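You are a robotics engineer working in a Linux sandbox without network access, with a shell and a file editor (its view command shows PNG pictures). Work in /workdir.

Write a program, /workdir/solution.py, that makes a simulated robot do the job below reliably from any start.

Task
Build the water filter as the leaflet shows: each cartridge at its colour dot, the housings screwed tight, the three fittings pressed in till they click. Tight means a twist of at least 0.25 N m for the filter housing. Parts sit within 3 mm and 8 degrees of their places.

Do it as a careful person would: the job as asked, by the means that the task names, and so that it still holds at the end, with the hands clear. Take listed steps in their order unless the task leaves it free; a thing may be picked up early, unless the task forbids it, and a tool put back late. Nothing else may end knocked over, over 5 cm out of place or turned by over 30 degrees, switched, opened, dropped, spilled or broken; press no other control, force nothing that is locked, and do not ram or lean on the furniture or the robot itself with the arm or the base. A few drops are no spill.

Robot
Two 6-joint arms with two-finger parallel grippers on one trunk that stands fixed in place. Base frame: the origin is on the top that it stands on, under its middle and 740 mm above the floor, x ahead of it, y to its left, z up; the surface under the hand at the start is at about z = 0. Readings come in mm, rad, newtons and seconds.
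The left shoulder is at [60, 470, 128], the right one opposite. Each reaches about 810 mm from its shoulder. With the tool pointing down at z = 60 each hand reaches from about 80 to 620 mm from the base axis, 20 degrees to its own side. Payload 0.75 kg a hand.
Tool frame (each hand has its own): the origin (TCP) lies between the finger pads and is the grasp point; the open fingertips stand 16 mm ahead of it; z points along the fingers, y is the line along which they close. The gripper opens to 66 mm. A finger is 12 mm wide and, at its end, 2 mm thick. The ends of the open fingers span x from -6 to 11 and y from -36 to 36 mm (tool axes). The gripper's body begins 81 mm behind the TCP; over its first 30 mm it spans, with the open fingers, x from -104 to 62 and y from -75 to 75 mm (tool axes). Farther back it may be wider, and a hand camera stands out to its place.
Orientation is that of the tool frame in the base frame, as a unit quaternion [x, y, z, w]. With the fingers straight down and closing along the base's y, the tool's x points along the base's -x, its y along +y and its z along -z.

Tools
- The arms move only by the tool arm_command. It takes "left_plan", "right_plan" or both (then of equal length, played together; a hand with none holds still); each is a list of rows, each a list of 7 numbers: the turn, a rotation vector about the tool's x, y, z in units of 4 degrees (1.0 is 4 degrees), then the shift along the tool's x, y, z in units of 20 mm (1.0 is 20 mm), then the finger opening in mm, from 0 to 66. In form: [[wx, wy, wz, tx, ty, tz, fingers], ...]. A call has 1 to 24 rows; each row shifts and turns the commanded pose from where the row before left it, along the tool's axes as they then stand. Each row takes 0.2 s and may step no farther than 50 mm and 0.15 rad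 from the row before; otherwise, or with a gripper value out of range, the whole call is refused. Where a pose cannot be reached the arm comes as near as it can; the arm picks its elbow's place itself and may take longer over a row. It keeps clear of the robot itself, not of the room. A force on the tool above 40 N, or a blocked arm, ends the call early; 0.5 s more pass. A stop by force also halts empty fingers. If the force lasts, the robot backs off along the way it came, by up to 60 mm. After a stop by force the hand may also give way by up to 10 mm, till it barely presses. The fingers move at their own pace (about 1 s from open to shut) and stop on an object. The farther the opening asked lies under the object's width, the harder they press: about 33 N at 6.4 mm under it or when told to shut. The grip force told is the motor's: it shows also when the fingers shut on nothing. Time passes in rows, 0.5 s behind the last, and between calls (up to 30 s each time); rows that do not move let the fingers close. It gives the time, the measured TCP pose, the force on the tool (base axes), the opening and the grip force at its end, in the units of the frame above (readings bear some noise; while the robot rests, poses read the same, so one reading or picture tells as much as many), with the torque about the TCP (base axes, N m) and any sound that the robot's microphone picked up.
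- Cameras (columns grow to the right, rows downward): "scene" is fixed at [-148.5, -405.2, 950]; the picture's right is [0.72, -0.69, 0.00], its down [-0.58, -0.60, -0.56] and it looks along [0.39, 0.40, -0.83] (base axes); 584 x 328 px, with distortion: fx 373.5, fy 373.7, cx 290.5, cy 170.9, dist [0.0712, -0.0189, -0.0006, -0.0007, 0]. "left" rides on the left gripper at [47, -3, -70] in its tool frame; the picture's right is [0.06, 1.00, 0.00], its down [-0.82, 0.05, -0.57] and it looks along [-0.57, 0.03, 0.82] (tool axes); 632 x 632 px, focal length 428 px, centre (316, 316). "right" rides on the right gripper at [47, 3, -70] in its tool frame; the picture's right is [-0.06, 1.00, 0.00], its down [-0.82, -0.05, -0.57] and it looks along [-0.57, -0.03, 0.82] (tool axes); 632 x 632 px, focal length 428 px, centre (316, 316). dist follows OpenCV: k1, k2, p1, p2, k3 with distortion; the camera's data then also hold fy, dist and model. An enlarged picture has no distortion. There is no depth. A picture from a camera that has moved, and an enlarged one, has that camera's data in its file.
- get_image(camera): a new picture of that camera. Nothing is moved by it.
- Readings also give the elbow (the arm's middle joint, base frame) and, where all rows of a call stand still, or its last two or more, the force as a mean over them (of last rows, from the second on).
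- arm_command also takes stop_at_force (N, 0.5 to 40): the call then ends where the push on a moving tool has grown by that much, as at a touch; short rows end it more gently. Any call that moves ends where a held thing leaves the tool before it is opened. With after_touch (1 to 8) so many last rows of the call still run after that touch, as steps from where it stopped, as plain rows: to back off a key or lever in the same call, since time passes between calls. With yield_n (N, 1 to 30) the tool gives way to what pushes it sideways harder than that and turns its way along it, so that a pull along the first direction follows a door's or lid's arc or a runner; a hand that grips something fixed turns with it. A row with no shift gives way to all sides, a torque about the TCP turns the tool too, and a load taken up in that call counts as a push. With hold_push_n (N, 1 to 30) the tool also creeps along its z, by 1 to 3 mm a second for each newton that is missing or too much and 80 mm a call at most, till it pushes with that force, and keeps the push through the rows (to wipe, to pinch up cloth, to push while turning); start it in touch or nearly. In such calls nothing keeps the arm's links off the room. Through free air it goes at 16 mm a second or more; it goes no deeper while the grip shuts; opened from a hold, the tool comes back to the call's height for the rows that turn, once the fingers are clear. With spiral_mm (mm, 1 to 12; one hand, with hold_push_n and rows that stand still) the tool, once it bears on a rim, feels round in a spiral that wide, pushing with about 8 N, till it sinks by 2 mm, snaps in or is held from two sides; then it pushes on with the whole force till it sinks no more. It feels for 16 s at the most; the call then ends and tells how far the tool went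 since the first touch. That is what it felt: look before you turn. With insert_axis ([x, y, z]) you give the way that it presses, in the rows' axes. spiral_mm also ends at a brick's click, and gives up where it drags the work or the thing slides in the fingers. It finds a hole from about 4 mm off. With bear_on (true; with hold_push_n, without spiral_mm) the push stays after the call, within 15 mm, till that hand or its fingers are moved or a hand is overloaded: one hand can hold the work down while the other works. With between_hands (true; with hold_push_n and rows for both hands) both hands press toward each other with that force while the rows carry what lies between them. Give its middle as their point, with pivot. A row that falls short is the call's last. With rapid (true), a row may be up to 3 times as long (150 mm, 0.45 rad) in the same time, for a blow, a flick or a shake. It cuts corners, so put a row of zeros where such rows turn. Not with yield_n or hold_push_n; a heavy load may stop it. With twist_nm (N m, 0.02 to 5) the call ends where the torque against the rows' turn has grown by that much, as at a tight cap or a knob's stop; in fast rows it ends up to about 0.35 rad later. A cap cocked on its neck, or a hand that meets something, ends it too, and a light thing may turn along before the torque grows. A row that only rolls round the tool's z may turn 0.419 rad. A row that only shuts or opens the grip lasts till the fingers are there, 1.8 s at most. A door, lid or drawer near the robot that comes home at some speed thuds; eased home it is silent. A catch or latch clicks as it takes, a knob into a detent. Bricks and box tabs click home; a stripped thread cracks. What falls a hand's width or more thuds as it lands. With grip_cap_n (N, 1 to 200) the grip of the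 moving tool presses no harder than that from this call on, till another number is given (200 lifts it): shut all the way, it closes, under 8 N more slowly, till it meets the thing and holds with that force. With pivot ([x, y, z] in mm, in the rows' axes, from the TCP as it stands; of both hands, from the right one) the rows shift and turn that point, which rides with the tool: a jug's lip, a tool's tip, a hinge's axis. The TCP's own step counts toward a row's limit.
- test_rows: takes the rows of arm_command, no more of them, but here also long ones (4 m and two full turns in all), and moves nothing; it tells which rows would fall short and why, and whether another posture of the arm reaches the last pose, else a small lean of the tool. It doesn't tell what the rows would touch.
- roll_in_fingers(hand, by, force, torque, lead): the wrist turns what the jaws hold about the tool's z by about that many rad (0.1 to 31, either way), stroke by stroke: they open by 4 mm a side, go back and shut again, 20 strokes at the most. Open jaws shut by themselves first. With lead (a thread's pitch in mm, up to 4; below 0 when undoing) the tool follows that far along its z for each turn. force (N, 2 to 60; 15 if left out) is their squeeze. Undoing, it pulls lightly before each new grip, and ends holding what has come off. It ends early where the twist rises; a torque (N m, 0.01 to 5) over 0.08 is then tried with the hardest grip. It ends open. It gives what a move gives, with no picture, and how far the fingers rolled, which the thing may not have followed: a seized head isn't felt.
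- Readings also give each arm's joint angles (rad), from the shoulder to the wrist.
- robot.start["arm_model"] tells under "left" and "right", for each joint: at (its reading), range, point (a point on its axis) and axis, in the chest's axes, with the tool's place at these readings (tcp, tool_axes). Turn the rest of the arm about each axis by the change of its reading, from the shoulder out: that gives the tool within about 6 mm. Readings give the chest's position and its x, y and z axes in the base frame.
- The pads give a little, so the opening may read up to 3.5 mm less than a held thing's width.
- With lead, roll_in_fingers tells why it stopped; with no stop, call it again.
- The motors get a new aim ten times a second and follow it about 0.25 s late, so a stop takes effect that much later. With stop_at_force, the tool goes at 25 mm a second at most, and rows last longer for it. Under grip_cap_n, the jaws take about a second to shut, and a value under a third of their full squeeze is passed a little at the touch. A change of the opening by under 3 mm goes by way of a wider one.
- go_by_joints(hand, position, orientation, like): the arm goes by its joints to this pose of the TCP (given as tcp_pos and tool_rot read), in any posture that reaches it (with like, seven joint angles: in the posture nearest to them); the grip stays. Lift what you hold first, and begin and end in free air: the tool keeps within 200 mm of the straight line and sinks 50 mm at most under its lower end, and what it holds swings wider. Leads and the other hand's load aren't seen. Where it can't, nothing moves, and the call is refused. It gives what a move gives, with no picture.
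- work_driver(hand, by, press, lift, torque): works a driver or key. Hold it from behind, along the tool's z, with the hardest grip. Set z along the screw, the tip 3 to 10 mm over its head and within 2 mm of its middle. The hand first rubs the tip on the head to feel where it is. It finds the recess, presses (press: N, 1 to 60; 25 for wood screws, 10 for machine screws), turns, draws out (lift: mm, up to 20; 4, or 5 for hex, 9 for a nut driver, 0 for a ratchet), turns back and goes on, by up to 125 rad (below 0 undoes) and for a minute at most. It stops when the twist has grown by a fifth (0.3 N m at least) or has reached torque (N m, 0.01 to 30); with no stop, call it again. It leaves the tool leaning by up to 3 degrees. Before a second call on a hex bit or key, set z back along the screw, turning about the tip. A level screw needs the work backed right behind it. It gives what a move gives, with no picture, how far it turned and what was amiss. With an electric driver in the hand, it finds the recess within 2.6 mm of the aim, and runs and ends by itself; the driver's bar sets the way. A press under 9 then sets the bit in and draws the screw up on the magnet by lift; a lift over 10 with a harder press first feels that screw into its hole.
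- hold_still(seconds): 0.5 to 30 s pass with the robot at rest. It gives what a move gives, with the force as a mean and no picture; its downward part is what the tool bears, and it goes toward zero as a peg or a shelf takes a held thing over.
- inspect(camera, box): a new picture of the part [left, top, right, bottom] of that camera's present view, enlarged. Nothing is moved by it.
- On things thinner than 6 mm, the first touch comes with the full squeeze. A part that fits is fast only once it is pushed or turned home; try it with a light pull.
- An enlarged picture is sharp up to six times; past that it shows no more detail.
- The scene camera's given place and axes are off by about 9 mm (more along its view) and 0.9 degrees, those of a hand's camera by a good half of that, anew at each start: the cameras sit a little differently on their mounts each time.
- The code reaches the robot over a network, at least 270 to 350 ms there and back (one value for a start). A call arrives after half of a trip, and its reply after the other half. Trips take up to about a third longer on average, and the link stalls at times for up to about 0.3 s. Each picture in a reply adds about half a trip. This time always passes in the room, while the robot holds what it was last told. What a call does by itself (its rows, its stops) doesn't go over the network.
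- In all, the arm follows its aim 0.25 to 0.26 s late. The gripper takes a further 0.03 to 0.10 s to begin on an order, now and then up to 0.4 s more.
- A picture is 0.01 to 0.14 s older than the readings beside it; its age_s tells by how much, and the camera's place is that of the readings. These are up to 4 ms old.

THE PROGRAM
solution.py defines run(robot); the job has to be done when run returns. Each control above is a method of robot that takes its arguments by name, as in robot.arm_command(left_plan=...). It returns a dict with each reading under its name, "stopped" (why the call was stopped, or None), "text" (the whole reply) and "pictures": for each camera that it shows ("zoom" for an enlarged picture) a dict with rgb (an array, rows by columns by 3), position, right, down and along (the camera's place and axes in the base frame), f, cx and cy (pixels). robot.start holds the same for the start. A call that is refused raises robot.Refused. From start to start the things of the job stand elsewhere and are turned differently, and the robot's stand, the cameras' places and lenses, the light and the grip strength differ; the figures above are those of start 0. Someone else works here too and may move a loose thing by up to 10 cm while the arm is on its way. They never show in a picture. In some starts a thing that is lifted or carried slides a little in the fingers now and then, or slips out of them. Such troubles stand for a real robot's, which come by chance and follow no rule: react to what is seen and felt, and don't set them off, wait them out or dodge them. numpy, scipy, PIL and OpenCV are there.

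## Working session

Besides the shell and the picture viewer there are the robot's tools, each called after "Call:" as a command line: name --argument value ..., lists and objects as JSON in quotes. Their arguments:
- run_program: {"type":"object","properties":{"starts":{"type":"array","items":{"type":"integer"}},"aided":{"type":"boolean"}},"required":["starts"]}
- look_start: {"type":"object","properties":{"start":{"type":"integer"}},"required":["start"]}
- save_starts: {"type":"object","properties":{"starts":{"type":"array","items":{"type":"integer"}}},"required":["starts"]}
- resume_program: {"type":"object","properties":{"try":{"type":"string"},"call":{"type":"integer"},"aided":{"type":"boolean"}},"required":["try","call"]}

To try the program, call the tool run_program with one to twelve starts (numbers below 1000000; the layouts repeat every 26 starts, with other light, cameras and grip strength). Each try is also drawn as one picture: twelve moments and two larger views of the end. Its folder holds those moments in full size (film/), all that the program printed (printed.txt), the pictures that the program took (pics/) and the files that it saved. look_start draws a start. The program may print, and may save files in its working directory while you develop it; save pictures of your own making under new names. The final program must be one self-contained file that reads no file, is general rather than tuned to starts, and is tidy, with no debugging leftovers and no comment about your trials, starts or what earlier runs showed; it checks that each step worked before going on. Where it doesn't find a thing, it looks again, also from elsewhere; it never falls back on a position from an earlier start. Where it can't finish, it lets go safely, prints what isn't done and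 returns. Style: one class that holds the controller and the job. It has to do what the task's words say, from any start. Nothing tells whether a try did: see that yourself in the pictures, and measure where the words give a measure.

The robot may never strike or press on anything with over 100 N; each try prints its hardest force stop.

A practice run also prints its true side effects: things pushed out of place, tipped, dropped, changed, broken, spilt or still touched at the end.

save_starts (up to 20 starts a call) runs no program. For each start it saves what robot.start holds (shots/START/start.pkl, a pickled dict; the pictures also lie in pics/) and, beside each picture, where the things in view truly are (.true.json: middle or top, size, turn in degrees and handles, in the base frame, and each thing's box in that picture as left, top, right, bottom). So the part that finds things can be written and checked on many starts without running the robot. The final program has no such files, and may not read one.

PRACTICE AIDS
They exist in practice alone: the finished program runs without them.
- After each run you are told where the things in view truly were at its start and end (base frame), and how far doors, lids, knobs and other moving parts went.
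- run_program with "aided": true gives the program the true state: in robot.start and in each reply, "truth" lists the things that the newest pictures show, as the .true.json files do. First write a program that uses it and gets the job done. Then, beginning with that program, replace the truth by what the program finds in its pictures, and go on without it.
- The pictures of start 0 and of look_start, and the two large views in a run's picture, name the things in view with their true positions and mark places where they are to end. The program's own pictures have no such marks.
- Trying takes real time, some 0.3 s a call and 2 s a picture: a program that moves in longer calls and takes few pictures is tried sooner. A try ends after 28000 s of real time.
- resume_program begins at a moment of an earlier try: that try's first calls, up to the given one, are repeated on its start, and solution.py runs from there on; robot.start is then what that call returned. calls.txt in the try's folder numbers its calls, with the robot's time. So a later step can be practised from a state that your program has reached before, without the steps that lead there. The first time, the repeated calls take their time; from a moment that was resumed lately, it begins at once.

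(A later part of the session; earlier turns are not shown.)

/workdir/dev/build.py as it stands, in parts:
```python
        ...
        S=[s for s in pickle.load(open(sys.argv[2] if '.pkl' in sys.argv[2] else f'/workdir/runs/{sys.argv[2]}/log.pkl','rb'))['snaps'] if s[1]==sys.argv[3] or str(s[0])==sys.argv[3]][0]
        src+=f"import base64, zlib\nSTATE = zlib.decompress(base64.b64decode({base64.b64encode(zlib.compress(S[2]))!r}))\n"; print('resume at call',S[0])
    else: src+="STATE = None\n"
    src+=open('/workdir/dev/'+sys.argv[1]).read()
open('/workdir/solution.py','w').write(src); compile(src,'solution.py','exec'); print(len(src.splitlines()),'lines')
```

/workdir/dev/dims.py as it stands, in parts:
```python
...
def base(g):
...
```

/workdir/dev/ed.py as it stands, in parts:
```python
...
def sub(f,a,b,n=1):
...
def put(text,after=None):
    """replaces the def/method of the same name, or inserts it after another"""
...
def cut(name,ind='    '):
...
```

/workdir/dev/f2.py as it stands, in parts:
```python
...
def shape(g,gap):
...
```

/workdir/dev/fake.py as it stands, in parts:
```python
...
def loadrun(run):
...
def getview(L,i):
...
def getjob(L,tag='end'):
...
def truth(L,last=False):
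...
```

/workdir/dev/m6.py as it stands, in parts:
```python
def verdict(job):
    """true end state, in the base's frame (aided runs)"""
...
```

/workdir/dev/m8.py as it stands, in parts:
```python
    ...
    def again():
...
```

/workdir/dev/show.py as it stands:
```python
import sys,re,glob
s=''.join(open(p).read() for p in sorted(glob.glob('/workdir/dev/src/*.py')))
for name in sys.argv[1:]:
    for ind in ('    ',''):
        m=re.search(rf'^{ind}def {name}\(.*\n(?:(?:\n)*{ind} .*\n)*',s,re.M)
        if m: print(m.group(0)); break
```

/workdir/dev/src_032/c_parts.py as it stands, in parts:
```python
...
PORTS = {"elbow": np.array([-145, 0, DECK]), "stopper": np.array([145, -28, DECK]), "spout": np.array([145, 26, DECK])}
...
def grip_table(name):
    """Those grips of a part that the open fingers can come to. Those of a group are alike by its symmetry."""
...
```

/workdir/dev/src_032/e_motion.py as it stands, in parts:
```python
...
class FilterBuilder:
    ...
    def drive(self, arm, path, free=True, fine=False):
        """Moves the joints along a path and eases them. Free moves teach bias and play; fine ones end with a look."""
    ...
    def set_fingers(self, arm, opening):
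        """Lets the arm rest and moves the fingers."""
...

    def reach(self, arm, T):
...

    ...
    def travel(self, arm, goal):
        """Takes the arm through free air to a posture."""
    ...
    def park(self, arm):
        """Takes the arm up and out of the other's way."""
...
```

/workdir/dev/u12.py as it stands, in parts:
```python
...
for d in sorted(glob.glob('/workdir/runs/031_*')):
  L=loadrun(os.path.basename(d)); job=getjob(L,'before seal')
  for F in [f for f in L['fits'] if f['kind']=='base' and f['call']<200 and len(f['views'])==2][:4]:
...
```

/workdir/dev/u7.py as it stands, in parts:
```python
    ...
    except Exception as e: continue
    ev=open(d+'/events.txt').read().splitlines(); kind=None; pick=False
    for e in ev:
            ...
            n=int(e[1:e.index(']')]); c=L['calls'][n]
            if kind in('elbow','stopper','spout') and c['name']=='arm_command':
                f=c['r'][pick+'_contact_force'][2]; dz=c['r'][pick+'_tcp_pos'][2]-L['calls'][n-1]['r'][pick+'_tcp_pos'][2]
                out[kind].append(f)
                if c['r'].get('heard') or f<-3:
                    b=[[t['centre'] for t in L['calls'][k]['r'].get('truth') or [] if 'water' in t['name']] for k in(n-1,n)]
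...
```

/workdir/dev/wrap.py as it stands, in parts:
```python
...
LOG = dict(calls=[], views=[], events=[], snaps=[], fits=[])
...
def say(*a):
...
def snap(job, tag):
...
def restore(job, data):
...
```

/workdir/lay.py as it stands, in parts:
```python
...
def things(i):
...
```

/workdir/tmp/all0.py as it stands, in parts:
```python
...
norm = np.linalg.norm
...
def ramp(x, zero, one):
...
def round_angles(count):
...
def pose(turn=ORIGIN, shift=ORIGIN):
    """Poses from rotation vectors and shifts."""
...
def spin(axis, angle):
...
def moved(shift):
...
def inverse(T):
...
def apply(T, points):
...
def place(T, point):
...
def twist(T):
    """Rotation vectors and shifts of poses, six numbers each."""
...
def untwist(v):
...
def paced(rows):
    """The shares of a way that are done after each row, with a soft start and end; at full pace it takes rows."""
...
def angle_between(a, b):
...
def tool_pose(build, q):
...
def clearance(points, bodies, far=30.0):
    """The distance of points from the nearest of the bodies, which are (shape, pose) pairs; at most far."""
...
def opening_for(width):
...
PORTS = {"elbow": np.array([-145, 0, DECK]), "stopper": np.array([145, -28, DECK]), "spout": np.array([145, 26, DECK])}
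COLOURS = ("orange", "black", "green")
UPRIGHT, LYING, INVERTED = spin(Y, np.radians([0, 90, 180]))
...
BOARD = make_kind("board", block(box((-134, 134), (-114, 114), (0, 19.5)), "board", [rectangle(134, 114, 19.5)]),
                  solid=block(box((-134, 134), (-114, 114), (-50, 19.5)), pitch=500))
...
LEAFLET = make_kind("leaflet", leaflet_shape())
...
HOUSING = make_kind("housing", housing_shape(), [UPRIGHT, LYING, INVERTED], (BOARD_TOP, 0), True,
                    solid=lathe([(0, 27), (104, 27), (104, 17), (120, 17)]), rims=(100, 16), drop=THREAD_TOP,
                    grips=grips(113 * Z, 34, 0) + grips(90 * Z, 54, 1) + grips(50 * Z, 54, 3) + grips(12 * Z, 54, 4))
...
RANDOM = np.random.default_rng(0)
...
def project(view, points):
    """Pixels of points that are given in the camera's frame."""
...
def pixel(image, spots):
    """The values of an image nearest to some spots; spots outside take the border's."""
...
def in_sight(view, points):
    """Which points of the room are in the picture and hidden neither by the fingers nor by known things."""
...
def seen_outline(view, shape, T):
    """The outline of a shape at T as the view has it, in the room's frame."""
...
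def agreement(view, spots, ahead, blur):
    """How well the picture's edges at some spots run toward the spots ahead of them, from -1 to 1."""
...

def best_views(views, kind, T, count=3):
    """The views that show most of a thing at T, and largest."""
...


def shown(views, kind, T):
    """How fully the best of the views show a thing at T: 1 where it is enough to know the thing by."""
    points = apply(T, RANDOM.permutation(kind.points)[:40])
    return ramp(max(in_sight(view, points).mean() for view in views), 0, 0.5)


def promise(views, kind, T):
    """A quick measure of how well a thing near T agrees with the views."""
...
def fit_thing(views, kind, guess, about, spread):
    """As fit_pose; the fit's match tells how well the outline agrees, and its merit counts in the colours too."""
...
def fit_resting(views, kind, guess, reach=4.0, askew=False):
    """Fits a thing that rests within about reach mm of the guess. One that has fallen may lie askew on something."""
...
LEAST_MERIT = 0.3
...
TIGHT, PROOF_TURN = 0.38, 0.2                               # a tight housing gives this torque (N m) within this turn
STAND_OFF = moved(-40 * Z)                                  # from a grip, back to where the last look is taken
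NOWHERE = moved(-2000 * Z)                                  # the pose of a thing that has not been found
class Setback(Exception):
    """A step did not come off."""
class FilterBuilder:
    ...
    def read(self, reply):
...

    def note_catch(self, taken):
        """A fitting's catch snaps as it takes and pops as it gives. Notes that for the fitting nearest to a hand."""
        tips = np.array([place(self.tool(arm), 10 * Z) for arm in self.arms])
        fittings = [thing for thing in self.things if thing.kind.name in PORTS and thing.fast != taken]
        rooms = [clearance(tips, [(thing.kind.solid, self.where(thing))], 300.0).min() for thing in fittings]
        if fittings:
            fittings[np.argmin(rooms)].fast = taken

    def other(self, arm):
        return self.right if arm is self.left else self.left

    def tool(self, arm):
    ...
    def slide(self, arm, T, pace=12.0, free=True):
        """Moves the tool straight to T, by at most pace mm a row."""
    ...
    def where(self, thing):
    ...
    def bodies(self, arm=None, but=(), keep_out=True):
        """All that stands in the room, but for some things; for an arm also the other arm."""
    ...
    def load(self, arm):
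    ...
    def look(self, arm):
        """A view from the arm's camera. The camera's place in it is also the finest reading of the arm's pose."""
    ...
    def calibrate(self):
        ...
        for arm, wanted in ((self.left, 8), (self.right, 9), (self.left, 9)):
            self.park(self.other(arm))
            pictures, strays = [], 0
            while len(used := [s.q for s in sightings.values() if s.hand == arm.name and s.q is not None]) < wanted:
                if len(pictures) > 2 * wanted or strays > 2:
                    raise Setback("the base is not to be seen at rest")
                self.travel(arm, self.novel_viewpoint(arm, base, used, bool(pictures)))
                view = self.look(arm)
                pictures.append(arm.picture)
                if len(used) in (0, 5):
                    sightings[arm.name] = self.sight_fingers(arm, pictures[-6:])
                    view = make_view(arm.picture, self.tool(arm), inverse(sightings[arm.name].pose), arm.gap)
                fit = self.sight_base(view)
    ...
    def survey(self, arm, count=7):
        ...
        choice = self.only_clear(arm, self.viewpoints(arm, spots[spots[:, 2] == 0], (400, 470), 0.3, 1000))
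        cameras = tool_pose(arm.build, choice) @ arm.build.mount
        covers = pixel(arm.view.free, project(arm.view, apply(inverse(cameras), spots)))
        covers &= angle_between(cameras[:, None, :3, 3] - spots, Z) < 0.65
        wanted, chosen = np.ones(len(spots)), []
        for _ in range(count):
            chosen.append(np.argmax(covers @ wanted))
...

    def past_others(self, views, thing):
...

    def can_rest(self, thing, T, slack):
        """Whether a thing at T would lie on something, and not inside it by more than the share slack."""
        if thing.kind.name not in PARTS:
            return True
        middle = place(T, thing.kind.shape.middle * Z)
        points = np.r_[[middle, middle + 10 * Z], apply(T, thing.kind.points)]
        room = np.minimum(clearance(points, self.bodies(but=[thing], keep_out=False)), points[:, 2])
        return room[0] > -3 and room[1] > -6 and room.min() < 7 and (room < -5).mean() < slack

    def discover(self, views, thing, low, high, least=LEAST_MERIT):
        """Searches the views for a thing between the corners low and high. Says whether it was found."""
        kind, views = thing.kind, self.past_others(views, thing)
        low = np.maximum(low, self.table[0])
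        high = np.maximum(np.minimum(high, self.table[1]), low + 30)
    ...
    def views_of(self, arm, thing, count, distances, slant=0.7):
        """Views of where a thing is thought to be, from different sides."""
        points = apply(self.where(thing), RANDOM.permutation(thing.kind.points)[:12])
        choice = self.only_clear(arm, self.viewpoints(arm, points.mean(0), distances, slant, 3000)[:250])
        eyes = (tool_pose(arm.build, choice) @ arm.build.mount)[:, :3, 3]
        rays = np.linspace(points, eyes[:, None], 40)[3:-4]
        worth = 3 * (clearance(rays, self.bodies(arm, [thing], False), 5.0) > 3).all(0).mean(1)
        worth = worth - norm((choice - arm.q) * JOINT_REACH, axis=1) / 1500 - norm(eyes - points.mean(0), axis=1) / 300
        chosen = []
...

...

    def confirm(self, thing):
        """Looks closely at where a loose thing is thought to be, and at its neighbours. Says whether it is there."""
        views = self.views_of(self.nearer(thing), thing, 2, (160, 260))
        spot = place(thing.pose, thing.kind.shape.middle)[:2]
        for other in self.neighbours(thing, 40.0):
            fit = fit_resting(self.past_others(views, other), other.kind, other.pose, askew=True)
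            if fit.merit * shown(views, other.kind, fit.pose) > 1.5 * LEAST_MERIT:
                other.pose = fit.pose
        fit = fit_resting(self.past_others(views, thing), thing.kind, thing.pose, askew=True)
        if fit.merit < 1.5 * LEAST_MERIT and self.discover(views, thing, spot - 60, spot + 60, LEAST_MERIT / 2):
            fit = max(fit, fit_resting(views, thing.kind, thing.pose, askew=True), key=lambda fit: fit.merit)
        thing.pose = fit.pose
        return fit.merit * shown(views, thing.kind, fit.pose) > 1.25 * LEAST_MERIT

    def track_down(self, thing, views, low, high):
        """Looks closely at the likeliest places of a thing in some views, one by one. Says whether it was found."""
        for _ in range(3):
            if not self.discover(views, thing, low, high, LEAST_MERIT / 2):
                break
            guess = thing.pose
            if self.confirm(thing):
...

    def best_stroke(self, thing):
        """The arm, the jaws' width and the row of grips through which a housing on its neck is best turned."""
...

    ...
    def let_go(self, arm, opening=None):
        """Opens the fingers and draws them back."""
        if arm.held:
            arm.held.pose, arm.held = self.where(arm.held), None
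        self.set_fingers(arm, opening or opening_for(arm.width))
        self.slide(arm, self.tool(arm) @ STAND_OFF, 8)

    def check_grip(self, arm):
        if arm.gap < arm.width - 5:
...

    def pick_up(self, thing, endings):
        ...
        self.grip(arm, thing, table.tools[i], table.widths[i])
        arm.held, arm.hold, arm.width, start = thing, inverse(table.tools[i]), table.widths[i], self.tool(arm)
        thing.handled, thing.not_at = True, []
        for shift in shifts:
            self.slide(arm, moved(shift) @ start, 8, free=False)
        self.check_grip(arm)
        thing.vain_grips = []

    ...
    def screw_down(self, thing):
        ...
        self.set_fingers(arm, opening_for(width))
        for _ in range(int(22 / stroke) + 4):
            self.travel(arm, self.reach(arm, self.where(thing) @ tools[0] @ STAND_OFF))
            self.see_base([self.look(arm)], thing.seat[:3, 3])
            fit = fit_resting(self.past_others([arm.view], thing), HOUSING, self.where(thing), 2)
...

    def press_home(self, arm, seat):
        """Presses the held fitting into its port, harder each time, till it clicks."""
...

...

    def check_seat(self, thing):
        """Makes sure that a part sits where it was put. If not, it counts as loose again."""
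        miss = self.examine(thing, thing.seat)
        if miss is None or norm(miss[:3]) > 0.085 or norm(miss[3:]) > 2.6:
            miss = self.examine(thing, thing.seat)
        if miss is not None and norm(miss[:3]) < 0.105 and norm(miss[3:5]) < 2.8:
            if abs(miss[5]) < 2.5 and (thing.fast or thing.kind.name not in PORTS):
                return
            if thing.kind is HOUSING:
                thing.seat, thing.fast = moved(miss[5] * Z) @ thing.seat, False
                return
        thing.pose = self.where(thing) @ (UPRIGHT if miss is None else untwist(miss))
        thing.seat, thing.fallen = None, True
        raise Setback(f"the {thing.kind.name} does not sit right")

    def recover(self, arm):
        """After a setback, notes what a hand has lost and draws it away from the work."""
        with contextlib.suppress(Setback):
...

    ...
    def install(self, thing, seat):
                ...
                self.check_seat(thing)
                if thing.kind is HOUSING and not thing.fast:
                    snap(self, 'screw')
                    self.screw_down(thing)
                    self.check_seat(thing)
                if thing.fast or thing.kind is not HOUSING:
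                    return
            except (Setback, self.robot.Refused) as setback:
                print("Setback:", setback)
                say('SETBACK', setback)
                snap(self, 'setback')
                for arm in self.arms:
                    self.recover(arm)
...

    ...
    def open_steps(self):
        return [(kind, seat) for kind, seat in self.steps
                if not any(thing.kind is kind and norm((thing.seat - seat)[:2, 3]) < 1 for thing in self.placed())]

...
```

```bash
cd /workdir/dev; python show.py grips grip_table hand_margin leaflet_shape base_shape; sed -n 170,172p src/c_parts.py; cat > u10.py <<'E'
from fake import *
done={}
for d in sorted(glob.glob('/workdir/runs/03[012]_*')+glob.glob('/workdir/runs/02[89]_*'))[::-1]:
    run=os.path.basename(d); lay=int(run.split('start')[1])%26
    if lay in done and lay!=16: continue
    L=pickle.load(open(d+'/log.pkl','rb'))
    if not any(s[1]=='before spout' for s in L['snaps']): continue
    out=[]
    for name in PORTS:
        job=getjob(L,'before '+name); job.whim=0; thing=[t for t in job.things if t.kind.name==name][0]; seat=moved(PORTS[name]); B=job.base.pose; table=grip_table(name); res=[]
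        for s in((0,0,0),(7,0,0),(-7,0,0),(0,7,0),(0,-7,0)):
            job.base.pose=moved(s)@B
            res.append(min(job.ending_costs(arm,thing,seat).min() for arm in job.arms))
        out.append(f'{name[:3]} {res[0]:.1f}/{max(res):.1f}')
    done[lay]=1; print(lay,run,B[:2,3].round(),np.degrees(twist(B)[2]).round(),*out,flush=True)
E
timeout 570 python u10.py | sort -n
```

```text
def grips(centre, width, cost, axis=UPRIGHT, spins=SPINS, depth=9.0, lean=np.pi):
    """Ways to grip a rod at a point of its axis: the jaws spun round the axis, the hand leaning from it."""
    leans = [angle for angle in SPINS - np.pi if abs(angle) <= lean]
    tools = (moved(centre) @ axis @ spin(Z, spins) @ spin(Y, np.add(leans, np.pi))[:, None]
             @ moved((-PAD_MIDDLE, 0, -depth)))
    return [Record(tools=row, width=width, cost=cost) for row in tools]

def grip_table(name):
    """Those grips of a part that the open fingers can come to. Those of a group are alike by its symmetry."""
    kind, rows, backs = PARTS[name], [], np.array([0, 6, 13, 21, 30, 45, 62, 80, 100])
    for group, row in enumerate(kind.grips):
        hand = hand_shape(min(row.width + 7, WIDE_OPEN)).skin[:, :3]
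        swept = apply(row.tools[:, None] @ moved(-np.outer(backs, Z)), hand)
        room = clearance(swept, [(kind.solid, UPRIGHT)], 12.0).min(2) - 9 * ramp(backs, 30, 90)
        between = distance_to(hand_shape(row.width), apply(inverse(row.tools), kind.shape.skin[:, :3])).min(1)
        for tool in row.tools[(room.min(1) > 1) & (between > -0.5)]:
            entry = row.width, row.cost, blind_cost(kind, tool, row.width), group if kind.is_round else len(rows)
            rows += [(flip @ tool, *entry) for flip in kind.flips]
    return Record(**dict(zip(("tools", "widths", "costs", "blind_costs", "groups"), map(np.array, zip(*rows)))))

def hand_margin(points):
    """The room that points of the hand need round them: the least at the fingertips, whose place is known best."""
    return 0.5 + 6 * ramp(points[:, 2], 10, -90)

def leaflet_shape():
    front = [(-210, 37, 265), (-210, -96, 1), (210, -96, 1), (210, 37, 265)]
    back = [(-210, 37, 265), (-210, 95, 0), (210, 95, 0), (210, 37, 265)]
    return join(block(np.r_[front, front + 2 * Y], "white", [front + front[:1]], 30),
                block(np.r_[back, back + 2 * Y], pitch=99))

def base_shape():
    pieces = [block(box((-165, 165), (-50, 50), (0, 25)) + box((-164, 164), (-49, 49), (26.4,)), "white",
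                    [rectangle(164, 49, 26.4)])]
    for neck in NECKS:
        pieces += [lathe([(0, 21.9), (15.4, 21.9)], bore=18.2, at=moved(neck),
                         rims=[(0, 22), (15.4, 21.9), (15.9, 18.2)]),
                   lathe([(0, 6.5), (22, 6.5), (24, 4.5)], at=moved(neck), rims=[(22, 6.5), (24, 4.5)]),
                   lathe([(-1, 6.85), (0.15, 6.85)], at=moved(neck + DOT), rims=[(0.15, 6.85)])]
    for port, r, mouth, tint in zip(PORTS.values(), (9.85, 8.85, 10.85), (6.5, 5.5, 7.5), ("blue", "red", "any")):
        pieces.append(lathe([(0, r), (13.9, r)], tint, mouth, moved(port), [(0, r), (13.9, r), (13.9, mouth)]))
    return join(*pieces)

BASE = make_kind("base", base_shape(), solid=join(
    base_shape(), block(box((-165, 165), (-50, 50), (-50, DECK)), pitch=500),
    *(lathe([(-10, 9), (14, 9)], at=moved(port)) for port in PORTS.values())))
0 031_start52 [304.  77.] 4.0 elb 1.9/1.9 sto 0.9/1.1 spo 0.9/0.9
1 031_start53 [340.   7.] 68.0 elb 1.6/1.6 sto 0.4/0.4 spo 0.9/0.9
2 032_start54 [301.  53.] -65.0 elb 1.6/1.6 sto 0.4/0.4 spo 0.9/0.9
3 031_start55 [325.   7.] -77.0 elb 1.6/1.6 sto 0.4/0.4 spo 0.9/0.9
4 031_start56 [262.  68.] 150.0 elb 1.9/1.9 sto 0.4/0.4 spo 1.2/1.4
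5 032_start57 [333. 106.] -15.0 elb 2.5/2.7 sto 0.9/0.9 spo 4.8/4.8
6 031_start58 [284.   2.] 177.0 elb 1.6/1.6 sto 1.1/1.2 spo 1.8/1.9
7 031_start59 [323. -93.] -170.0 elb 2.2/2.7 sto 0.4/0.4 spo 0.9/0.9
8 032_start60 [265.  32.] -166.0 elb 1.6/1.6 sto 3.4/3.5 spo 1.6/1.6
9 031_start61 [248.  61.] -34.0 elb 2.2/2.4 sto 0.4/0.4 spo 0.9/0.9
10 031_start62 [259.  61.] 9.0 elb 2.1/2.7 sto 0.9/0.9 spo 0.9/0.9
11 031_start63 [244. -24.] -125.0 elb 2.2/2.6 sto 0.4/0.4 spo 0.9/0.9
12 032_start64 [174.  61.] 74.0 elb 1.6/1.6 sto 0.4/0.4 spo 0.9/0.9
13 032_start65 [266. -60.] -10.0 elb 2.3/3.6 sto 0.4/0.4 spo 0.9/0.9
14 028_start40 [277.  32.] 6.0 elb 2.8/3.5 sto 0.9/0.9 spo 0.9/0.9
15 031_start67 [226.  17.] -97.0 elb 1.6/1.6 sto 0.4/0.4 spo 0.9/0.9
16 030_start42 [345.  36.] 39.0 elb 1.6/1.6 sto 0.4/0.4 spo 0.9/0.9
17 032_start69 [374.  15.] -87.0 elb 1.6/1.6 sto 0.4/0.4 spo 0.9/0.9
18 031_start70 [251. -33.] 154.0 elb 1.6/1.6 sto 0.8/0.9 spo 7.6/7.6
19 031_start71 [277.  -6.] -111.0 elb 1.9/1.9 sto 0.4/0.4 spo 0.9/0.9
20 032_start72 [393.  -3.] -87.0 elb 1.6/1.6 sto 0.4/0.4 spo 0.9/0.9
21 032_start73 [303.  12.] -125.0 elb 3.0/3.1 sto 0.4/0.4 spo 0.9/0.9
22 032_start74 [251.  55.] -162.0 elb 1.6/1.6 sto 2.8/2.9 spo 1.6/1.6
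23 032_start75 [261.  78.] 6.0 elb 2.4/2.4 sto 0.9/0.9 spo 0.9/0.9
24 030_start50 [246.  33.] 2.0 elb 3.1/3.9 sto 0.4/0.4 spo 0.9/0.9
25 030_start51 [427.   8.] 81.0 elb 1.6/1.6 sto 0.4/0.4 spo 0.9/0.9
```

```bash
cd /workdir/dev; cat > u11.py <<'E'
from fake import *
out=[]
for d in sorted(glob.glob('/workdir/runs/03[012]_*')+glob.glob('/workdir/runs/02[89]_*')):
    run=os.path.basename(d); L=pickle.load(open(d+'/log.pkl','rb'))
    if not any(s[1]=='before seal' for s in L['snaps']): continue
    job=getjob(L,'before seal'); tr=truth(L); row=[]
    for t in job.things:
        if t.kind is LEAFLET or t.kind is BOARD:
            m=place(t.pose,t.kind.shape.middle); c=[x for x in tr if t.kind.name in x['name']]
            if not c: continue
            x=min(c,key=lambda x:norm(m-x['centre'])); per=360 if t.kind is LEAFLET else 180
            row.append((*(m-x['centre'])[:2].round().astype(int).tolist(),int((np.degrees(twist(t.pose)[2])-x['yaw']+per/2)%per-per/2)))
    ev=[e for e in open(d+'/events.txt') if 'discover leaflet' in e]
    out.append((run,row,ev))
    if max(norm(r[:2]) for r in row)>6 or abs(row[0][2])>3: print(run,row,ev[-1].replace('array','')[:130].strip())
print(len(out),sorted(float(o[2][-1].split('[(')[1].split(',')[0]) for o in out)[:12])
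E
python u11.py
```

```text
028_start29 [(2, -8, 0), (2, -5, 89), (-4, -4, 89)] [81] discover leaflet [(0.89, ([627.,  24., 136.])), (0.49, ([627., -21., 136.])), (0.4, ([677.,  35., 133.]))]
028_start34 [(-5, 5, 0), (-10, 2, -89), (-3, 4, -89)] [79] discover leaflet [(0.69, ([618.,  31., 132.])), (0.5, ([576.,  23., 133.])), (0.37, ([677.,  40., 132.]))]
028_start37 [(10, 3, 0), (8, 0, -89), (9, 1, -89)] [80] discover leaflet [(0.95, ([619.,  36., 132.])), (0.38, ([549.,  48., 133.])), (0.34, ([619., -16., 132.]))]
028_start40 [(7, 4, 0), (2, 1, -89), (7, 1, -89)] [77] discover leaflet [(0.97, ([625.,  14., 135.])), (0.56, ([625., -53., 136.])), (0.56, ([602.,  12., 133.]))]
028_start44 [(1, 7, 0), (-6, 2, -89), (1, 3, -89)] [82] discover leaflet [(0.94, ([614., -15., 128.])), (0.5, ([613.,  31., 134.])), (0.42, ([614., -46., 134.]))]
028_start46 [(6, -2, 0), (4, -2, -89), (4, 0, 89)] [79] discover leaflet [(0.95, ([619.,  44., 134.])), (0.32, ([568., -67., 132.])), (0.28, ([718., 145., 133.]))]
028_start51 [(6, 1, 0), (4, 1, -89), (5, 2, -89)] [81] discover leaflet [(0.81, ([633.,  26., 139.])), (0.46, ([515.,  26., 135.])), (0.29, ([542.,  29., 132.]))]
029_start27 [(-4, -11, 0), (-6, -2, 89), (-6, -2, 89)] [82] discover leaflet [(0.74, ([622.,  16., 135.])), (0.59, ([730., 132., 133.])), (0.55, ([729., 115., 132.]))]
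029_start30 [(-139, 546, -84), (0, 1, 89), (-1, 1, 89)] [78] discover leaflet [(0.61, ([434., 584., 132.])), (0.52, ([585.,   8., 135.])), (0.27, ([261.,  16., 134.]))]
029_start34 [(-5, 7, 0), (-10, 3, -89), (-3, 3, -89)] [79] discover leaflet [(0.74, ([619.,  33., 136.])), (0.37, ([560.,  29., 134.])), (0.34, ([613., 139., 135.]))]
029_start35 [(7, -1, 0), (5, 0, -89), (6, -1, -89)] [81] discover leaflet [(0.75, ([631.,  41., 134.])), (0.65, ([596.,  36., 133.])), (0.49, ([ 665., -592.,  133.]))]
029_start46 [(7, -4, 0), (5, -2, -89), (3, 0, 89)] [77] discover leaflet [(0.69, ([620.,  42., 136.])), (0.37, ([621.,  88., 133.])), (0.36, ([ 735., -133.,  133.]))]
029_start51 [(6, 2, 0), (3, 1, -89), (5, 2, -89)] [79] discover leaflet [(0.99, ([633.,  27., 134.])), (0.35, ([586.,  11., 133.])), (0.3, ([451.,  -3., 130.]))]
030_start27 [(-4, -2, 0), (-7, -2, 89), (-7, -2, 89)] [81] discover leaflet [(0.84, ([622.,  25., 131.])), (0.53, ([624.,  40., 133.])), (0.41, ([621., -54., 138.]))]
030_start42 [(8, 0, 0), (4, -1, -89), (5, -2, -89)] [80] discover leaflet [(0.61, ([633.,  -5., 132.])), (0.36, ([555., -12., 132.])), (0.36, ([635.,  47., 133.]))]
030_start45 [(8, 3, 0), (5, -1, -89), (6, 1, -89)] [86] discover leaflet [(0.85, ([626.,  13., 133.])), (0.48, ([625., -58., 133.])), (0.27, ([646., 451., 133.]))]
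030_start48 [(-2, 5, 0), (-6, 1, -89), (-2, 2, -89)] [81] discover leaflet [(0.92, ([622.,  39., 136.])), (0.39, ([722., 133., 132.])), (0.32, ([541.,  46., 133.]))]
030_start50 [(-5, -3, 0), (-6, -2, 89), (-8, -3, 89)] [84] discover leaflet [(0.98, ([601.,  -1., 135.])), (0.36, ([ 649., -397.,  132.])), (0.3, ([306.,  -8., 132.]))]
030_start51 [(6, 1, 0), (3, 2, 89), (3, 1, -89)] [85] discover leaflet [(0.84, ([633.,  26., 133.])), (0.62, ([633.,  58., 135.])), (0.37, ([592.,  22., 129.]))]
031_start52 [(3, -6, 0), (3, -1, 89), (-3, -2, 89)] [76] discover leaflet [(0.8, ([630.,   5., 134.])), (0.36, ([629., -33., 133.])), (0.26, ([628., 116., 133.]))]
031_start61 [(7, -5, 0), (6, -3, -89), (5, -2, -89)] [79] discover leaflet [(0.73, ([631.,  37., 135.])), (0.55, ([629., 136., 136.])), (0.54, ([630.,  78., 136.]))]
031_start63 [(8, 5, 0), (3, 1, -89), (7, 1, -89)] [77] discover leaflet [(0.79, ([617.,  38., 134.])), (0.5, ([730., 156., 133.])), (0.46, ([677.,  23., 133.]))]
031_start67 [(3, 4, 0), (1, 4, 89), (-1, 6, 89)] [84] discover leaflet [(0.79, ([584.,  23., 134.])), (0.46, ([651.,  30., 133.])), (0.27, ([ 668., -392.,  132.]))]
031_start71 [(7, -1, 0), (4, 1, -89), (5, -1, -89)] [84] discover leaflet [(0.8, ([625.,   9., 133.])), (0.38, ([655.,  22., 133.])), (0.25, ([547., -17., 132.]))]
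032_start60 [(-4, 5, 0), (-10, 2, -89), (-4, 2, -89)] [83] discover leaflet [(0.82, ([619.,  31., 134.])), (0.48, ([621., -26., 135.])), (0.35, ([332.,  -4., 134.]))]
032_start64 [(-1, 6, 0), (-5, 3, -89), (-2, 1, 89)] [80] discover leaflet [(0.7, ([565.,  87., 135.])), (0.33, ([566.,  43., 130.])), (0.32, ([563., 197., 133.]))]
032_start66 [(7, 3, 0), (3, 1, 89), (8, 2, -89)] [79] discover leaflet [(0.73, ([625.,  13., 132.])), (0.31, ([624., -84., 131.])), (0.3, ([ 620., -200.,  133.]))]
032_start68 [(-50, 9, -179), (3, 0, -89), (5, 1, -89)] [81] discover leaflet [(0.7, ([575.,   4., 134.])), (0.67, ([631.,  -3., 135.])), (0.53, ([557.,   3., 133.]))]
032_start72 [(8, -2, 0), (6, 0, -89), (4, 0, 89)] [113] discover leaflet [(0.69, ([621.,  44., 131.])), (0.29, ([362.,   6., 130.])), (0.26, ([541.,  30., 133.]))]
032_start74 [(-3, 5, 0), (-8, 2, -89), (-4, 3, -89)] [80] discover leaflet [(0.68, ([621.,  39., 131.])), (0.38, ([686.,  40., 133.])), (0.32, ([715., 143., 133.]))]
54 [0.47, 0.58, 0.61, 0.61, 0.62, 0.65, 0.65, 0.68, 0.69, 0.69, 0.69, 0.7]
```

```bash
cd /workdir/dev; cat > e1.py <<'E'
from ed import *
put('''
    def can_rest(self, thing, T, slack):
        """Whether a thing at T would lie on something, and not inside it by more than the share slack."""
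        if thing.kind is LEAFLET:    # it stands on the table and faces the robot
            return (angle_between(T[:3, 1], T[:3, 3]) < 1
                    and (apply(T, thing.kind.points)[:, :2] < self.table[1] + 50).all())
        if thing.kind is BOARD:
            return True
        middle = place(T, thing.kind.shape.middle * Z)
        points = np.r_[[middle, middle + 10 * Z], apply(T, thing.kind.points)]
        room = np.minimum(clearance(points, self.bodies(but=[thing], keep_out=False)), points[:, 2])
        return room[0] > -3 and room[1] > -6 and room.min() < 7 and (room < -5).mean() < slack
''')
E
python e1.py; cat > u12.py <<'E'
from fake import *
import multiprocessing as mp
def one(d):
    run=os.path.basename(d); L=loadrun(run)
    if not any(s[1]=='before seal' for s in L['snaps']): return
    job=getjob(L,'before seal'); n=[s for s in L['snaps'] if s[1]=='before seal'][0][0]
    views=[getview(L,i) for i,v in enumerate(L['views']) if 'survey' in v['by'] and v['call']<n][:14]
    t=job.things[1]; job.things=job.things[:2]; t.pose=NOWHERE; job.discover(views,t,*job.table)
    x=[x for x in truth(L) if 'leaflet' in x['name']][0]; m=place(t.pose,t.kind.shape.middle)
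    e=(m-x['centre'])[:2].round(); a=int((np.degrees(twist(t.pose)[2])-x['yaw']+180)%360-180)
    return run,e,a,x['centre'],x['yaw'],job.table[1],LOG['events'][-1].replace('array','')[20:130]
R=[r for r in mp.Pool(2).map(one,sorted(glob.glob('/workdir/runs/03[012]_*')+glob.glob('/workdir/runs/02[89]_*'))) if r]
for r in R:
    if norm(r[1])>11 or abs(r[2])>2: print(*r)
print(sorted({(r[4],*r[3][:2]) for r in R})[::3], np.percentile([r[5] for r in R],[0,10,50,100],axis=0).tolist())
E
time python u12.py
```

```text
[(-94.0, 606.0, 2.0), (-91.0, 613.0, 46.0), (-91.0, 624.0, 34.0), (-91.0, 626.0, 27.0), (-90.0, 584.0, 9.0), (-90.0, 618.0, 60.0), (-90.0, 627.0, 25.0), (-89.0, 621.0, 26.0), (-88.0, 623.0, 26.0)] [[688.0, 602.0], [704.8000000000001, 605.0], [739.0, 608.0], [751.0, 659.0]]
real	1m36.026s
user	2m59.328s
sys	0m4.540s
```

```bash
cd /workdir/dev; cat > e2.py <<'E'
from ed import *
put('''
def course_score(views, shape, T, blur, beyond=0.0):
    """How well the pictures' edges run along the outline, or along what of it lies beyond so many mm from the axis.

    Unlike the edges' places, this holds for shiny things too.
    """
    scores = []
    for view in views:
        points, directions = seen_outline(view, shape, T)
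        spots = project(view, apply(inverse(view.camera), np.array([points, points + directions])))
        scores += list(agreement(view, *spots, blur)[norm(apply(inverse(T), points)[:, :2], axis=1) >= beyond])
    return sum(scores) / max(len(scores), 20)
''')
put('''
def points_right(views, kind, T):
    """Whether the branch of an elbow or the hook of a spout shows where T has it; their stems fit in any case."""
    return kind.name not in ("elbow", "spout") or max(
        course_score(views, kind.shape, T, blur, 14) for blur in (1.2, 3.0)) > 0.3
''',after='best_views')
put('''
def shown(views, kind, T):
    """How fully the best of the views show a thing at T: 1 where it is enough to know the thing by."""
    points = apply(T, RANDOM.permutation(kind.points)[:40])
    share = ramp(max(in_sight(view, points).mean() for view in views), 0, 0.5)
    return share if points_right(best_views(views, kind, T), kind, T) else 0.6 * share
''')
put('''
    def confirm(self, thing):
        """Looks closely at where a loose thing is thought to be, and at its neighbours. Says whether it is there."""
        views = self.views_of(self.nearer(thing), thing, 2, (160, 260))
        spot = place(thing.pose, thing.kind.shape.middle)[:2]

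        def refit(part):
            fit = fit_resting(self.past_others(views, part), part.kind, part.pose, askew=True)
            return Record(pose=fit.pose, merit=fit.merit * shown(views, part.kind, fit.pose))

        for other in self.neighbours(thing, 40.0):
            fit = refit(other)
            if fit.merit > 1.5 * LEAST_MERIT:
                other.pose = fit.pose
        fit = refit(thing)
        if fit.merit < 1.5 * LEAST_MERIT and self.discover(views, thing, spot - 70, spot + 70, LEAST_MERIT / 2):
            fit = max(fit, refit(thing), key=lambda fit: fit.merit)
        thing.pose = fit.pose
        return fit.merit > 1.25 * LEAST_MERIT
''')
sub('f_','''        eyes = (tool_pose(arm.build, choice) @ arm.build.mount)[:, :3, 3]
        rays = np.linspace(points, eyes[:, None], 40)[3:-4]
        worth = 3 * (clearance(rays, self.bodies(arm, [thing], False), 5.0) > 3).all(0).mean(1)
''','''        cameras = tool_pose(arm.build, choice) @ arm.build.mount
        eyes, framed = cameras[:, :3, 3], pixel(arm.view.free, project(arm.view, apply(inverse(cameras), points)))
        rays = np.linspace(points, eyes[:, None], 40)[3:-4]
        worth = 3 * (framed & (clearance(rays, self.bodies(arm, [thing], False), 5.0) > 3).all(0)).mean(1)
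''')
sub('f_','RANDOM.permutation(thing.kind.points)[:12]','RANDOM.permutation(thing.kind.points)[:20]')
put('''
    def examine(self, thing):
        """Looks from two sides at a part that has been put in. Gives its twist from its seat; None if it's gone."""
        kind, spot = thing.kind, thing.seat[:3, 3]
        views = self.views_of(self.nearer(thing), thing, 2, (150, 260), 0.9)
        if not self.see_base(views, spot):
            self.find_base(spot, self.nearer(thing))
        views, T, yaw = self.past_others(views, thing), self.where(thing), 0.001 if kind.is_round else 0.1
        for _ in range(2):
            fits = [fit_thing(views, kind, T, T, (lean, lean, yaw, 1.5, 1.5, rise))
                    for lean, rise in ((0.02, 1.5), (0.1, 6))]
            fit = fits[1] if fits[1].match > fits[0].match + 0.05 else fits[0]
            say('examined', kind.name, twist(inverse(self.where(thing)) @ fit.pose) * [57, 57, 57, 1, 1, 1], fit.match, fit.merit)
            if points_right(views, kind, fit.pose):
                return twist(inverse(self.where(thing)) @ fit.pose) if fit.match > 0.4 else None
            T = max(T @ spin(Z, round_angles(90)), key=lambda T: course_score(views, kind.shape, T, 3.0))
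        return None
''')
put('''
    def note_catch(self, taken):
        """A fitting's catch snaps as it takes and pops as it gives. Notes that for the fitting nearest to a hand."""
        tips = np.array([place(self.tool(arm), 10 * Z) for arm in self.arms])
        fittings = [thing for thing in self.things if thing.kind.name in PORTS and thing.handled]
        rooms = [clearance(tips, [(thing.kind.solid, self.where(thing))], 300.0).min() + 80 * (thing.fast == taken)
                 for thing in fittings]
        if fittings:
            fittings[np.argmin(rooms)].fast = taken
''')
put('''
    def lift(self, arm, shifts):
        """Lifts the gripped part. A fitting that brings the base along is fast in its port, and is set down again."""
        thing, start, port = arm.held, self.tool(arm), PORTS.get(arm.held.kind.name)
        thing.fast = in_port = port is not None and norm(self.offset(arm, moved(port))) < 8
        for shift in shifts:
            self.slide(arm, moved(shift) @ start, 8, free=False)
        held_back = in_port and arm.force[2] < -LIGHT_PULL
        thing.fast = thing.fast and held_back
        if held_back:
            self.slide(arm, start, 3, free=False)
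            self.let_go(arm)
            raise Setback(f"the {thing.kind.name} holds in its port")
        self.check_grip(arm)
''',after='check_grip')
sub('h_','''        arm.held, arm.hold, arm.width, start = thing, inverse(table.tools[i]), table.widths[i], self.tool(arm)
        thing.handled, thing.not_at = True, []
        for shift in shifts:
            self.slide(arm, moved(shift) @ start, 8, free=False)
        self.check_grip(arm)
''','''        arm.held, arm.hold, arm.width = thing, inverse(table.tools[i]), table.widths[i]
        thing.handled, thing.not_at = True, []
        self.lift(arm, shifts)
''')
sub('e_','STAND_OFF = ','''LIGHT_PULL = 3.5                                            # N; more than a loose fitting weighs, less than the base
STAND_OFF = ''')
E
python e2.py; python show.py twist untwist travel park_both
```

```text
def twist(T):
    """Rotation vectors and shifts of poses, six numbers each."""
    return np.concatenate([Rotation.from_matrix(T[..., :3, :3]).as_rotvec(), T[..., :3, 3]], -1)

def untwist(v):
    return pose(v[..., :3], v[..., 3:])

    def travel(self, arm, goal):
        """Takes the arm through free air to a posture."""
        if not arm.aim_known:
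            self.set_aim(arm)
        if norm((goal - arm.q) * JOINT_REACH) < 4:
            return
        for berth, narrows, pace in ((20, 0, 1), (10, 0, 1), (10, 150, 0.5), (8, 400, 0.35)):
            if (way := self.route(arm, goal, berth, narrows)) is not None:
                break
        else:
            raise Setback(f"there is no free way for the {arm.name} arm")
        path = []
        for a, b in itertools.pairwise(way):
            poses = tool_pose(arm.drawn, np.linspace(a, b, 11))
            steps = twist(inverse(poses[:-1]) @ poses[1:])
            rows = 10 * max(norm(steps[:, 3:], axis=1).max() / 40, norm(steps[:, :3], axis=1).max() / 0.14)
            path += list(a + np.outer(paced(rows / pace), b - a))
        self.drive(arm, path)

    def park_both(self):
        for arm in self.arms * 2:
            with contextlib.suppress(Setback):
                self.park(arm)
```

```bash
cd /workdir/dev; python show.py set_fingers park; cat > e3.py <<'E'
from ed import *
sub('h_','''            self.slide(arm, start, 3, free=False)
            self.let_go(arm)
            raise Setback(f"the {thing.kind.name} holds in its port")
''','''            thing.seat = moved(port)
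            self.slide(arm, start, 3, free=False)
            raise Setback(f"the {thing.kind.name} holds in its port")
''')
put('''
    def regrip(self, arm, thing, tool, width):
        """Grips a part that stands on the base."""
        self.park(self.other(arm))
        self.set_fingers(arm, opening_for(width))
        self.travel(arm, self.reach(arm, self.where(thing) @ tool @ STAND_OFF))
        self.see_base([self.look(arm)], thing.seat[:3, 3])
        fit = fit_resting(self.past_others([arm.view], thing), thing.kind, self.where(thing), 2)
        if fit.match < LEAST_MERIT:
            raise Setback(f"the {thing.kind.name} is not where it was")
        self.base.pose = moved(place(fit.pose - self.where(thing), tool[2, 3] * Z) * (1, 1, 0)) @ self.base.pose
        self.grip(arm, thing, tool, width)
''',after='pick_up')
sub('i_','''        self.park(self.other(arm))
        self.set_fingers(arm, opening_for(width))
        for _ in range(int(22 / stroke) + 4):
            self.travel(arm, self.reach(arm, self.where(thing) @ tools[0] @ STAND_OFF))
            self.see_base([self.look(arm)], thing.seat[:3, 3])
            fit = fit_resting(self.past_others([arm.view], thing), HOUSING, self.where(thing), 2)
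            if fit.match < LEAST_MERIT:
                raise Setback("the housing is not where it was")
            self.base.pose = moved(place(fit.pose - self.where(thing), 100 * Z) * (1, 1, 0)) @ self.base.pose
            self.grip(arm, thing, tools[0], width)
''','''        for _ in range(int(22 / stroke) + 4):
            self.regrip(arm, thing, tools[0], width)
''')
put('''
    def best_swivel(self, thing):
        """The arm, the grip and the angle by which a fitting in its port is best turned toward the right way."""
        table, T, angle = grip_table(thing.kind.name), self.where(thing), -stray_turn(thing)
        swept = apply(T @ spin(Z, np.linspace(0, angle, 20)), thing.kind.points)
        if abs(angle) > 1 and clearance(swept, self.bodies(but=[thing, self.base])).min() < 0:
            angle -= np.sign(angle) * 2 * np.pi
        for limit in (1.5, 0.5):
            step = np.clip(angle, -limit, limit)
            costs = table.costs + [sum(self.rate(arm, turned @ table.tools, table.widths, [25 * Z], thing)
                                       for turned in T @ spin(Z, np.linspace(0, step, 3))) / 3 for arm in self.arms]
            if costs.min() < np.inf:
                k, i = divmod(costs.argmin(), costs.shape[1])
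                say('swivel', self.arms[k].name, table.widths[i], step, costs.min())
                return self.arms[k], table.tools[i], table.widths[i], step
        raise Setback(f"there is no way to grip the {thing.kind.name} in its port")
''',after='best_stroke')
put('''
    def adjust(self, thing, seat):
        """Grips a fitting that stands in its port, swivels it toward the right way and presses it home."""
        arm, tool, width, angle = self.best_swivel(thing)
        self.regrip(arm, thing, tool, width)
        axis, turns = self.where(thing), spin(Z, angle * paced(abs(angle) / 0.08))
        self.drive(arm, self.reach(arm, axis @ turns @ inverse(axis) @ self.tool(arm)), free=False)
        arm.held, arm.hold, arm.width = thing, inverse(tool), width
        seat, thing.seat = seat @ pose(twist(thing.seat @ turns[-1])[:3]), None
        self.press_home(arm, seat)
        if not thing.fast:
            self.lift(arm, [25 * Z])
            raise Setback(f"the {thing.kind.name} does not click")
        thing.seat = seat
        self.let_go(arm)
''',after='press_home')
put('''
    def check_seat(self, thing):
        """Makes sure that a part sits where it was put, and notes how. If it does not, it counts as loose again."""
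        miss = self.examine(thing)
        if miss is None or norm(miss[:3]) > 0.085 or norm(miss[3:]) > 2.6:
            miss = self.examine(thing)
        if miss is not None and angle_between(untwist(miss)[:3, 2], Z) < 0.105 and norm(miss[3:5]) < 2.8:
            thing.seat = thing.seat @ spin(Z, miss[2])
            if abs(miss[5]) < 2.5:
                return
            if thing.kind.name in FASTENED:
                thing.seat, thing.fast = moved(miss[5] * Z) @ thing.seat, False
                return
        thing.pose = self.where(thing) @ (UPRIGHT if miss is None else untwist(miss))
        thing.seat, thing.fast, thing.fallen = None, False, True
        raise Setback(f"the {thing.kind.name} does not sit right")
''')
sub('i_','''            if arm.held:
                self.check_grip(arm)
        with''','''            if arm.held:
                self.check_grip(arm)
                if arm.held.seat is not None:
                    self.let_go(arm)
        with''')
sub('i_','''After a setback, notes what a hand has lost and draws it away from the work.''','''After a setback, notes what a hand has lost, lets go of what is seated and draws the hand away.''')
sub('i_','''                if thing.kind is HOUSING and not thing.fast:
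                    snap(self, 'screw')
                    self.screw_down(thing)
                    self.check_seat(thing)
                if thing.fast or thing.kind is not HOUSING:
                    return
''','''                if not is_done(thing):
                    snap(self, 'screw' if thing.kind is HOUSING else 'adjust')
                    self.screw_down(thing) if thing.kind is HOUSING else self.adjust(thing, seat)
                    self.check_seat(thing)
                if is_done(thing):
                    return
''')
sub('i_','''                snap(self, 'setback')
''','''                if thing.fast and thing.seat is None:    # a fitting whose catch has taken is in its port
                    thing.seat = seat
                snap(self, 'setback')
''')
sub('i_','''                    self.screw_down(thing) if thing.kind is HOUSING else self.adjust(thing, seat)
''','''                    (self.screw_down if thing.kind is HOUSING else self.adjust)(thing)
''')
sub('i_','def adjust(self, thing, seat):','def adjust(self, thing):')
sub('i_','seat @ pose(twist(thing.seat @ turns[-1])[:3]), None','pose(twist(thing.seat @ turns[-1])[:3], PORTS[thing.kind.name]), None')
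cut('placed')
sub('i_','''        return [(kind, seat) for kind, seat in self.steps
                if not any(thing.kind is kind and norm((thing.seat - seat)[:2, 3]) < 1 for thing in self.placed())]''','''        done = [thing for thing in self.things if is_done(thing)]
        return [(kind, seat) for kind, seat in self.steps
                if not any(thing.kind is kind and norm((thing.seat - seat)[:2, 3]) < 1 for thing in done)]''')
sub('i_','''[thing for thing in self.things
                             if thing.kind is kind and not any(thing is other for other in self.placed())]''','''[thing for thing in self.things if thing.kind is kind and not is_done(thing)]''')
E
python e3.py; sed -n 1,45p src/e_motion.py
```

```text
    def set_fingers(self, arm, opening):
        """Lets the arm rest and moves the fingers."""
        rows = 3 + int(min(abs(opening - arm.gap), 25 if opening == 0 else WIDE_OPEN) / 11)
        arm.opening = float(np.clip(opening, 0, WIDE_OPEN))
        self.send(arm, [self.eased(arm, arm.q)] * rows)

    def park(self, arm):
        """Takes the arm up and out of the other's way."""
        parked = np.array([0.1, -0.3, 1.35, 0, 1.75, 0])
        if norm((parked - arm.q) * JOINT_REACH) > 30:
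            self.travel(arm, parked)


# -------------------------------------------------------------------------------------------------------- the job

JOINT_REACH = np.array([500, 500, 400, 200, 250, 150])      # mm by which a rad of each joint counts as travel
LEAST_STEP = np.array([0.5, 0.5, 0.6, 1.5, 1.2, 5]) * 1e-3  # smaller corrections are lost in a joint's friction
WRIST = np.array([0, 0, 0, 1, 1, 0])
LEAST_MERIT = 0.3
ATTEMPTS = 8
PASSING_COST = 10
TIGHT, PROOF_TURN = 0.38, 0.2                               # a tight housing gives this torque (N m) within this turn
LIGHT_PULL = 3.5                                            # N; more than a loose fitting weighs, less than the base
STAND_OFF = moved(-40 * Z)                                  # from a grip, back to where the last look is taken
NOWHERE = moved(-2000 * Z)                                  # the pose of a thing that has not been found


class Setback(Exception):
    """A step did not come off."""


class FilterBuilder:
    """The controller of both arms, and the job."""

    def __init__(self, robot):
        self.robot = robot
        self.left, self.right = self.arms = [
            Record(name=hand, drawn=make_build(hand), build=make_build(hand), trim=ORIGIN, opening=WIDE_OPEN,
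                   held=None, hold=None, width=0, bias=np.zeros(6), play=PLAY, view=None) for hand in SIDE]
        self.things, self.base, self.keep_out, self.walls = [], None, UNSURVEYED, ROOM_HIGH.copy()
        self.table, self.whim, self.steps = None, 0.0, []
        self.read(robot.start)
        for arm in self.arms:
            arm.aim, arm.aim_known = self.eased(arm, arm.q), False

    # ---- readings and commands

    def read(self, reply):
        for arm in self.arms:
            turn = Rotation.from_quat(reply[arm.name + "_tool_rot"]).as_rotvec()
            arm.reading = pose(turn, reply[arm.name + "_tcp_pos"])
            arm.q = joints_for(arm.drawn, moved(arm.trim) @ arm.reading, 1)
            arm.gap, arm.force = reply[arm.name + "_finger_gap"], np.array(reply[arm.name + "_contact_force"])
            arm.torque = np.array(reply[arm.name + "_ft_torque"])
        for sound in re.findall(r"\b(snap|pop)\b", reply.get("text") or ""):
            self.note_catch(sound == "snap")
        return reply
```

```bash
cd /workdir/dev; sed -i "s/kind in('elbow','stopper','spout') and //; s/if c\['r'\].get('heard') or f<-3:/if 0:/" u7.py; python u7.py; cat > e4.py <<'E'
from ed import *
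sub('e_','''class FilterBuilder:
''','''def stray_turn(thing):
    """The angle by which a part on its seat points the wrong way."""
    return 0.0 if thing.kind.is_round else twist(thing.seat)[2]


def is_done(thing):
    """Whether a part is in its place, points the right way, and is fast there if it is to be."""
    return thing.seat is not None and abs(stray_turn(thing)) < 0.08 and (thing.fast or thing.kind.name not in FASTENED)


class FilterBuilder:
''')
sub('c_','COLOURS = (','FASTENED = ("housing", *PORTS)\nCOLOURS = (')
put('''
    def lift(self, arm, shifts):
        """Lifts the gripped part. If it stood on a seat and the base comes along, it is set down again."""
        thing, start = arm.held, self.tool(arm)
        seats = [moved(self.offset(arm, seat) * Z) @ seat for kind, seat in self.steps
                 if kind is thing.kind and norm(self.offset(arm, seat)[:2]) < 8]
        thing.fast = bool(seats) and thing.kind.name in PORTS    # unless it pops or comes out
        for shift in shifts:
            self.slide(arm, moved(shift) @ start, 8, free=False)
        if seats and arm.force[2] < -LIGHT_PULL:
            thing.seat = seats[0]
            self.slide(arm, start, 3, free=False)
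            raise Setback(f"the {thing.kind.name} holds on to the base")
        thing.fast = False
        self.check_grip(arm)
''')
E
python e4.py; python build.py final; python lint.py 1
```

```text
seal 134 [-2.  -1.5 -1.  -0.4  0.3  0.8]
orange cartridge 48 [-2.2 -2.2 -1.8 -0.6  0.   1.2]
black cartridge 42 [-2.  -1.8 -1.5 -0.8 -0.   0.4]
green cartridge 43 [-2.4 -2.  -1.4 -0.7  0.2  0.6]
housing 143 [-3.1 -2.6 -2.1 -1.4 -0.5  0.6]
elbow 48 [-7.  -1.7 -1.2 -0.6  0.3  1.2]
stopper 61 [-6.5 -1.9 -1.4 -0.7  0.3  0.8]
spout 45 [-2.1 -2.1 -1.7 -1.  -0.5  0.1]
2035 lines
unused local point joint_torques
unused local force joint_torques
unused local upto joint_torques
unused local shapes join
unused local axis lathe
unused local z lathe
unused local gap hand_shape
unused local gap finger_outline
unused local width grips
unused local cost grips
unused local lean grips
unused local entry grip_table
unused local colours colour_score
unused local views likely_poses
unused local points best_views
unused local tips note_catch
unused local self tool
unused local self eased
unused local self reach
unused local self arm_bodies
unused local but bodies
unused local self load
unused local tools route
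unused local self viewpoints
unused local self sight_fingers
unused local self sight_base
unused local possible discover
unused local thing neighbours
unused local within neighbours
unused local seen read_dots
unused local colours read_dots
unused local yaw examine
unused local shifts first_grip
unused local done open_steps
unused ['cartridge_shape', 'run']
unused methods {'__init__', 'build'}
long lines 0
```

```bash
cd /workdir/dev; python - <<'E'
from ed import *
sub('e_','LIGHT_PULL = 3.5                                            # N; more than a loose fitting weighs, less than the base','LIGHT_PULL = 4.0                                            # N; more than a part weighs, less than the base')
sub('i_','[25 * Z]','[30 * Z]'); sub('g_','[25 * Z]','[30 * Z]')
E
cat > multi.py <<'E'
"""multi.py run@call:kind ... : a resume build that picks its state by the arms' readings; kind is re-seated (all = go on)"""
import sys,pickle,base64,zlib,subprocess
S=[]
for a in sys.argv[1:]:
    run,rest=a.split('@'); call,kind=rest.split(':')
    s=[s for s in pickle.load(open(f"/workdir/runs/{run.replace('_','_start')}/log.pkl",'rb'))['snaps'] if str(s[0])==call][0]; S.append((s[2],kind))
open('m9.py','w').write(open('m6.py').read()+f'''
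import base64, zlib
STATES = pickle.loads(zlib.decompress(base64.b64decode({base64.b64encode(zlib.compress(pickle.dumps(S)))!r})))
def main(job):
    r=job.robot.hold_still(seconds=0.5); misses=[]
    for s,_ in STATES:
        restore(job,s); misses.append(sum(norm(a.reading[:3,3]-r[a.name+'_tcp_pos']) for a in job.arms)+min(norm(job.base.pose[:2,3]-t['centre'][:2]) for t in r['truth']) / 10)
    s,kind=STATES[np.argmin(misses)]; restore(job,s); job.read(r); [job.look(a) for a in job.arms]
    FilterBuilder.prepare=lambda s:0
    if kind!='all':
        t=[t for t in job.things if t.kind.name==kind][0]; t.seat=moved(PORTS[kind]); job.steps=[(t.kind,t.seat)]
        job.install(t,t.seat)
    job.build(); verdict(job)
''')
subprocess.run(['python','build.py','m9.py'])
E
python multi.py 032_60@942:spout 032_68@781:elbow 032_66@674:stopper 032_60@868:all 028_38@685:stopper 031_55@799:stopper
```

```text
2146 lines
```

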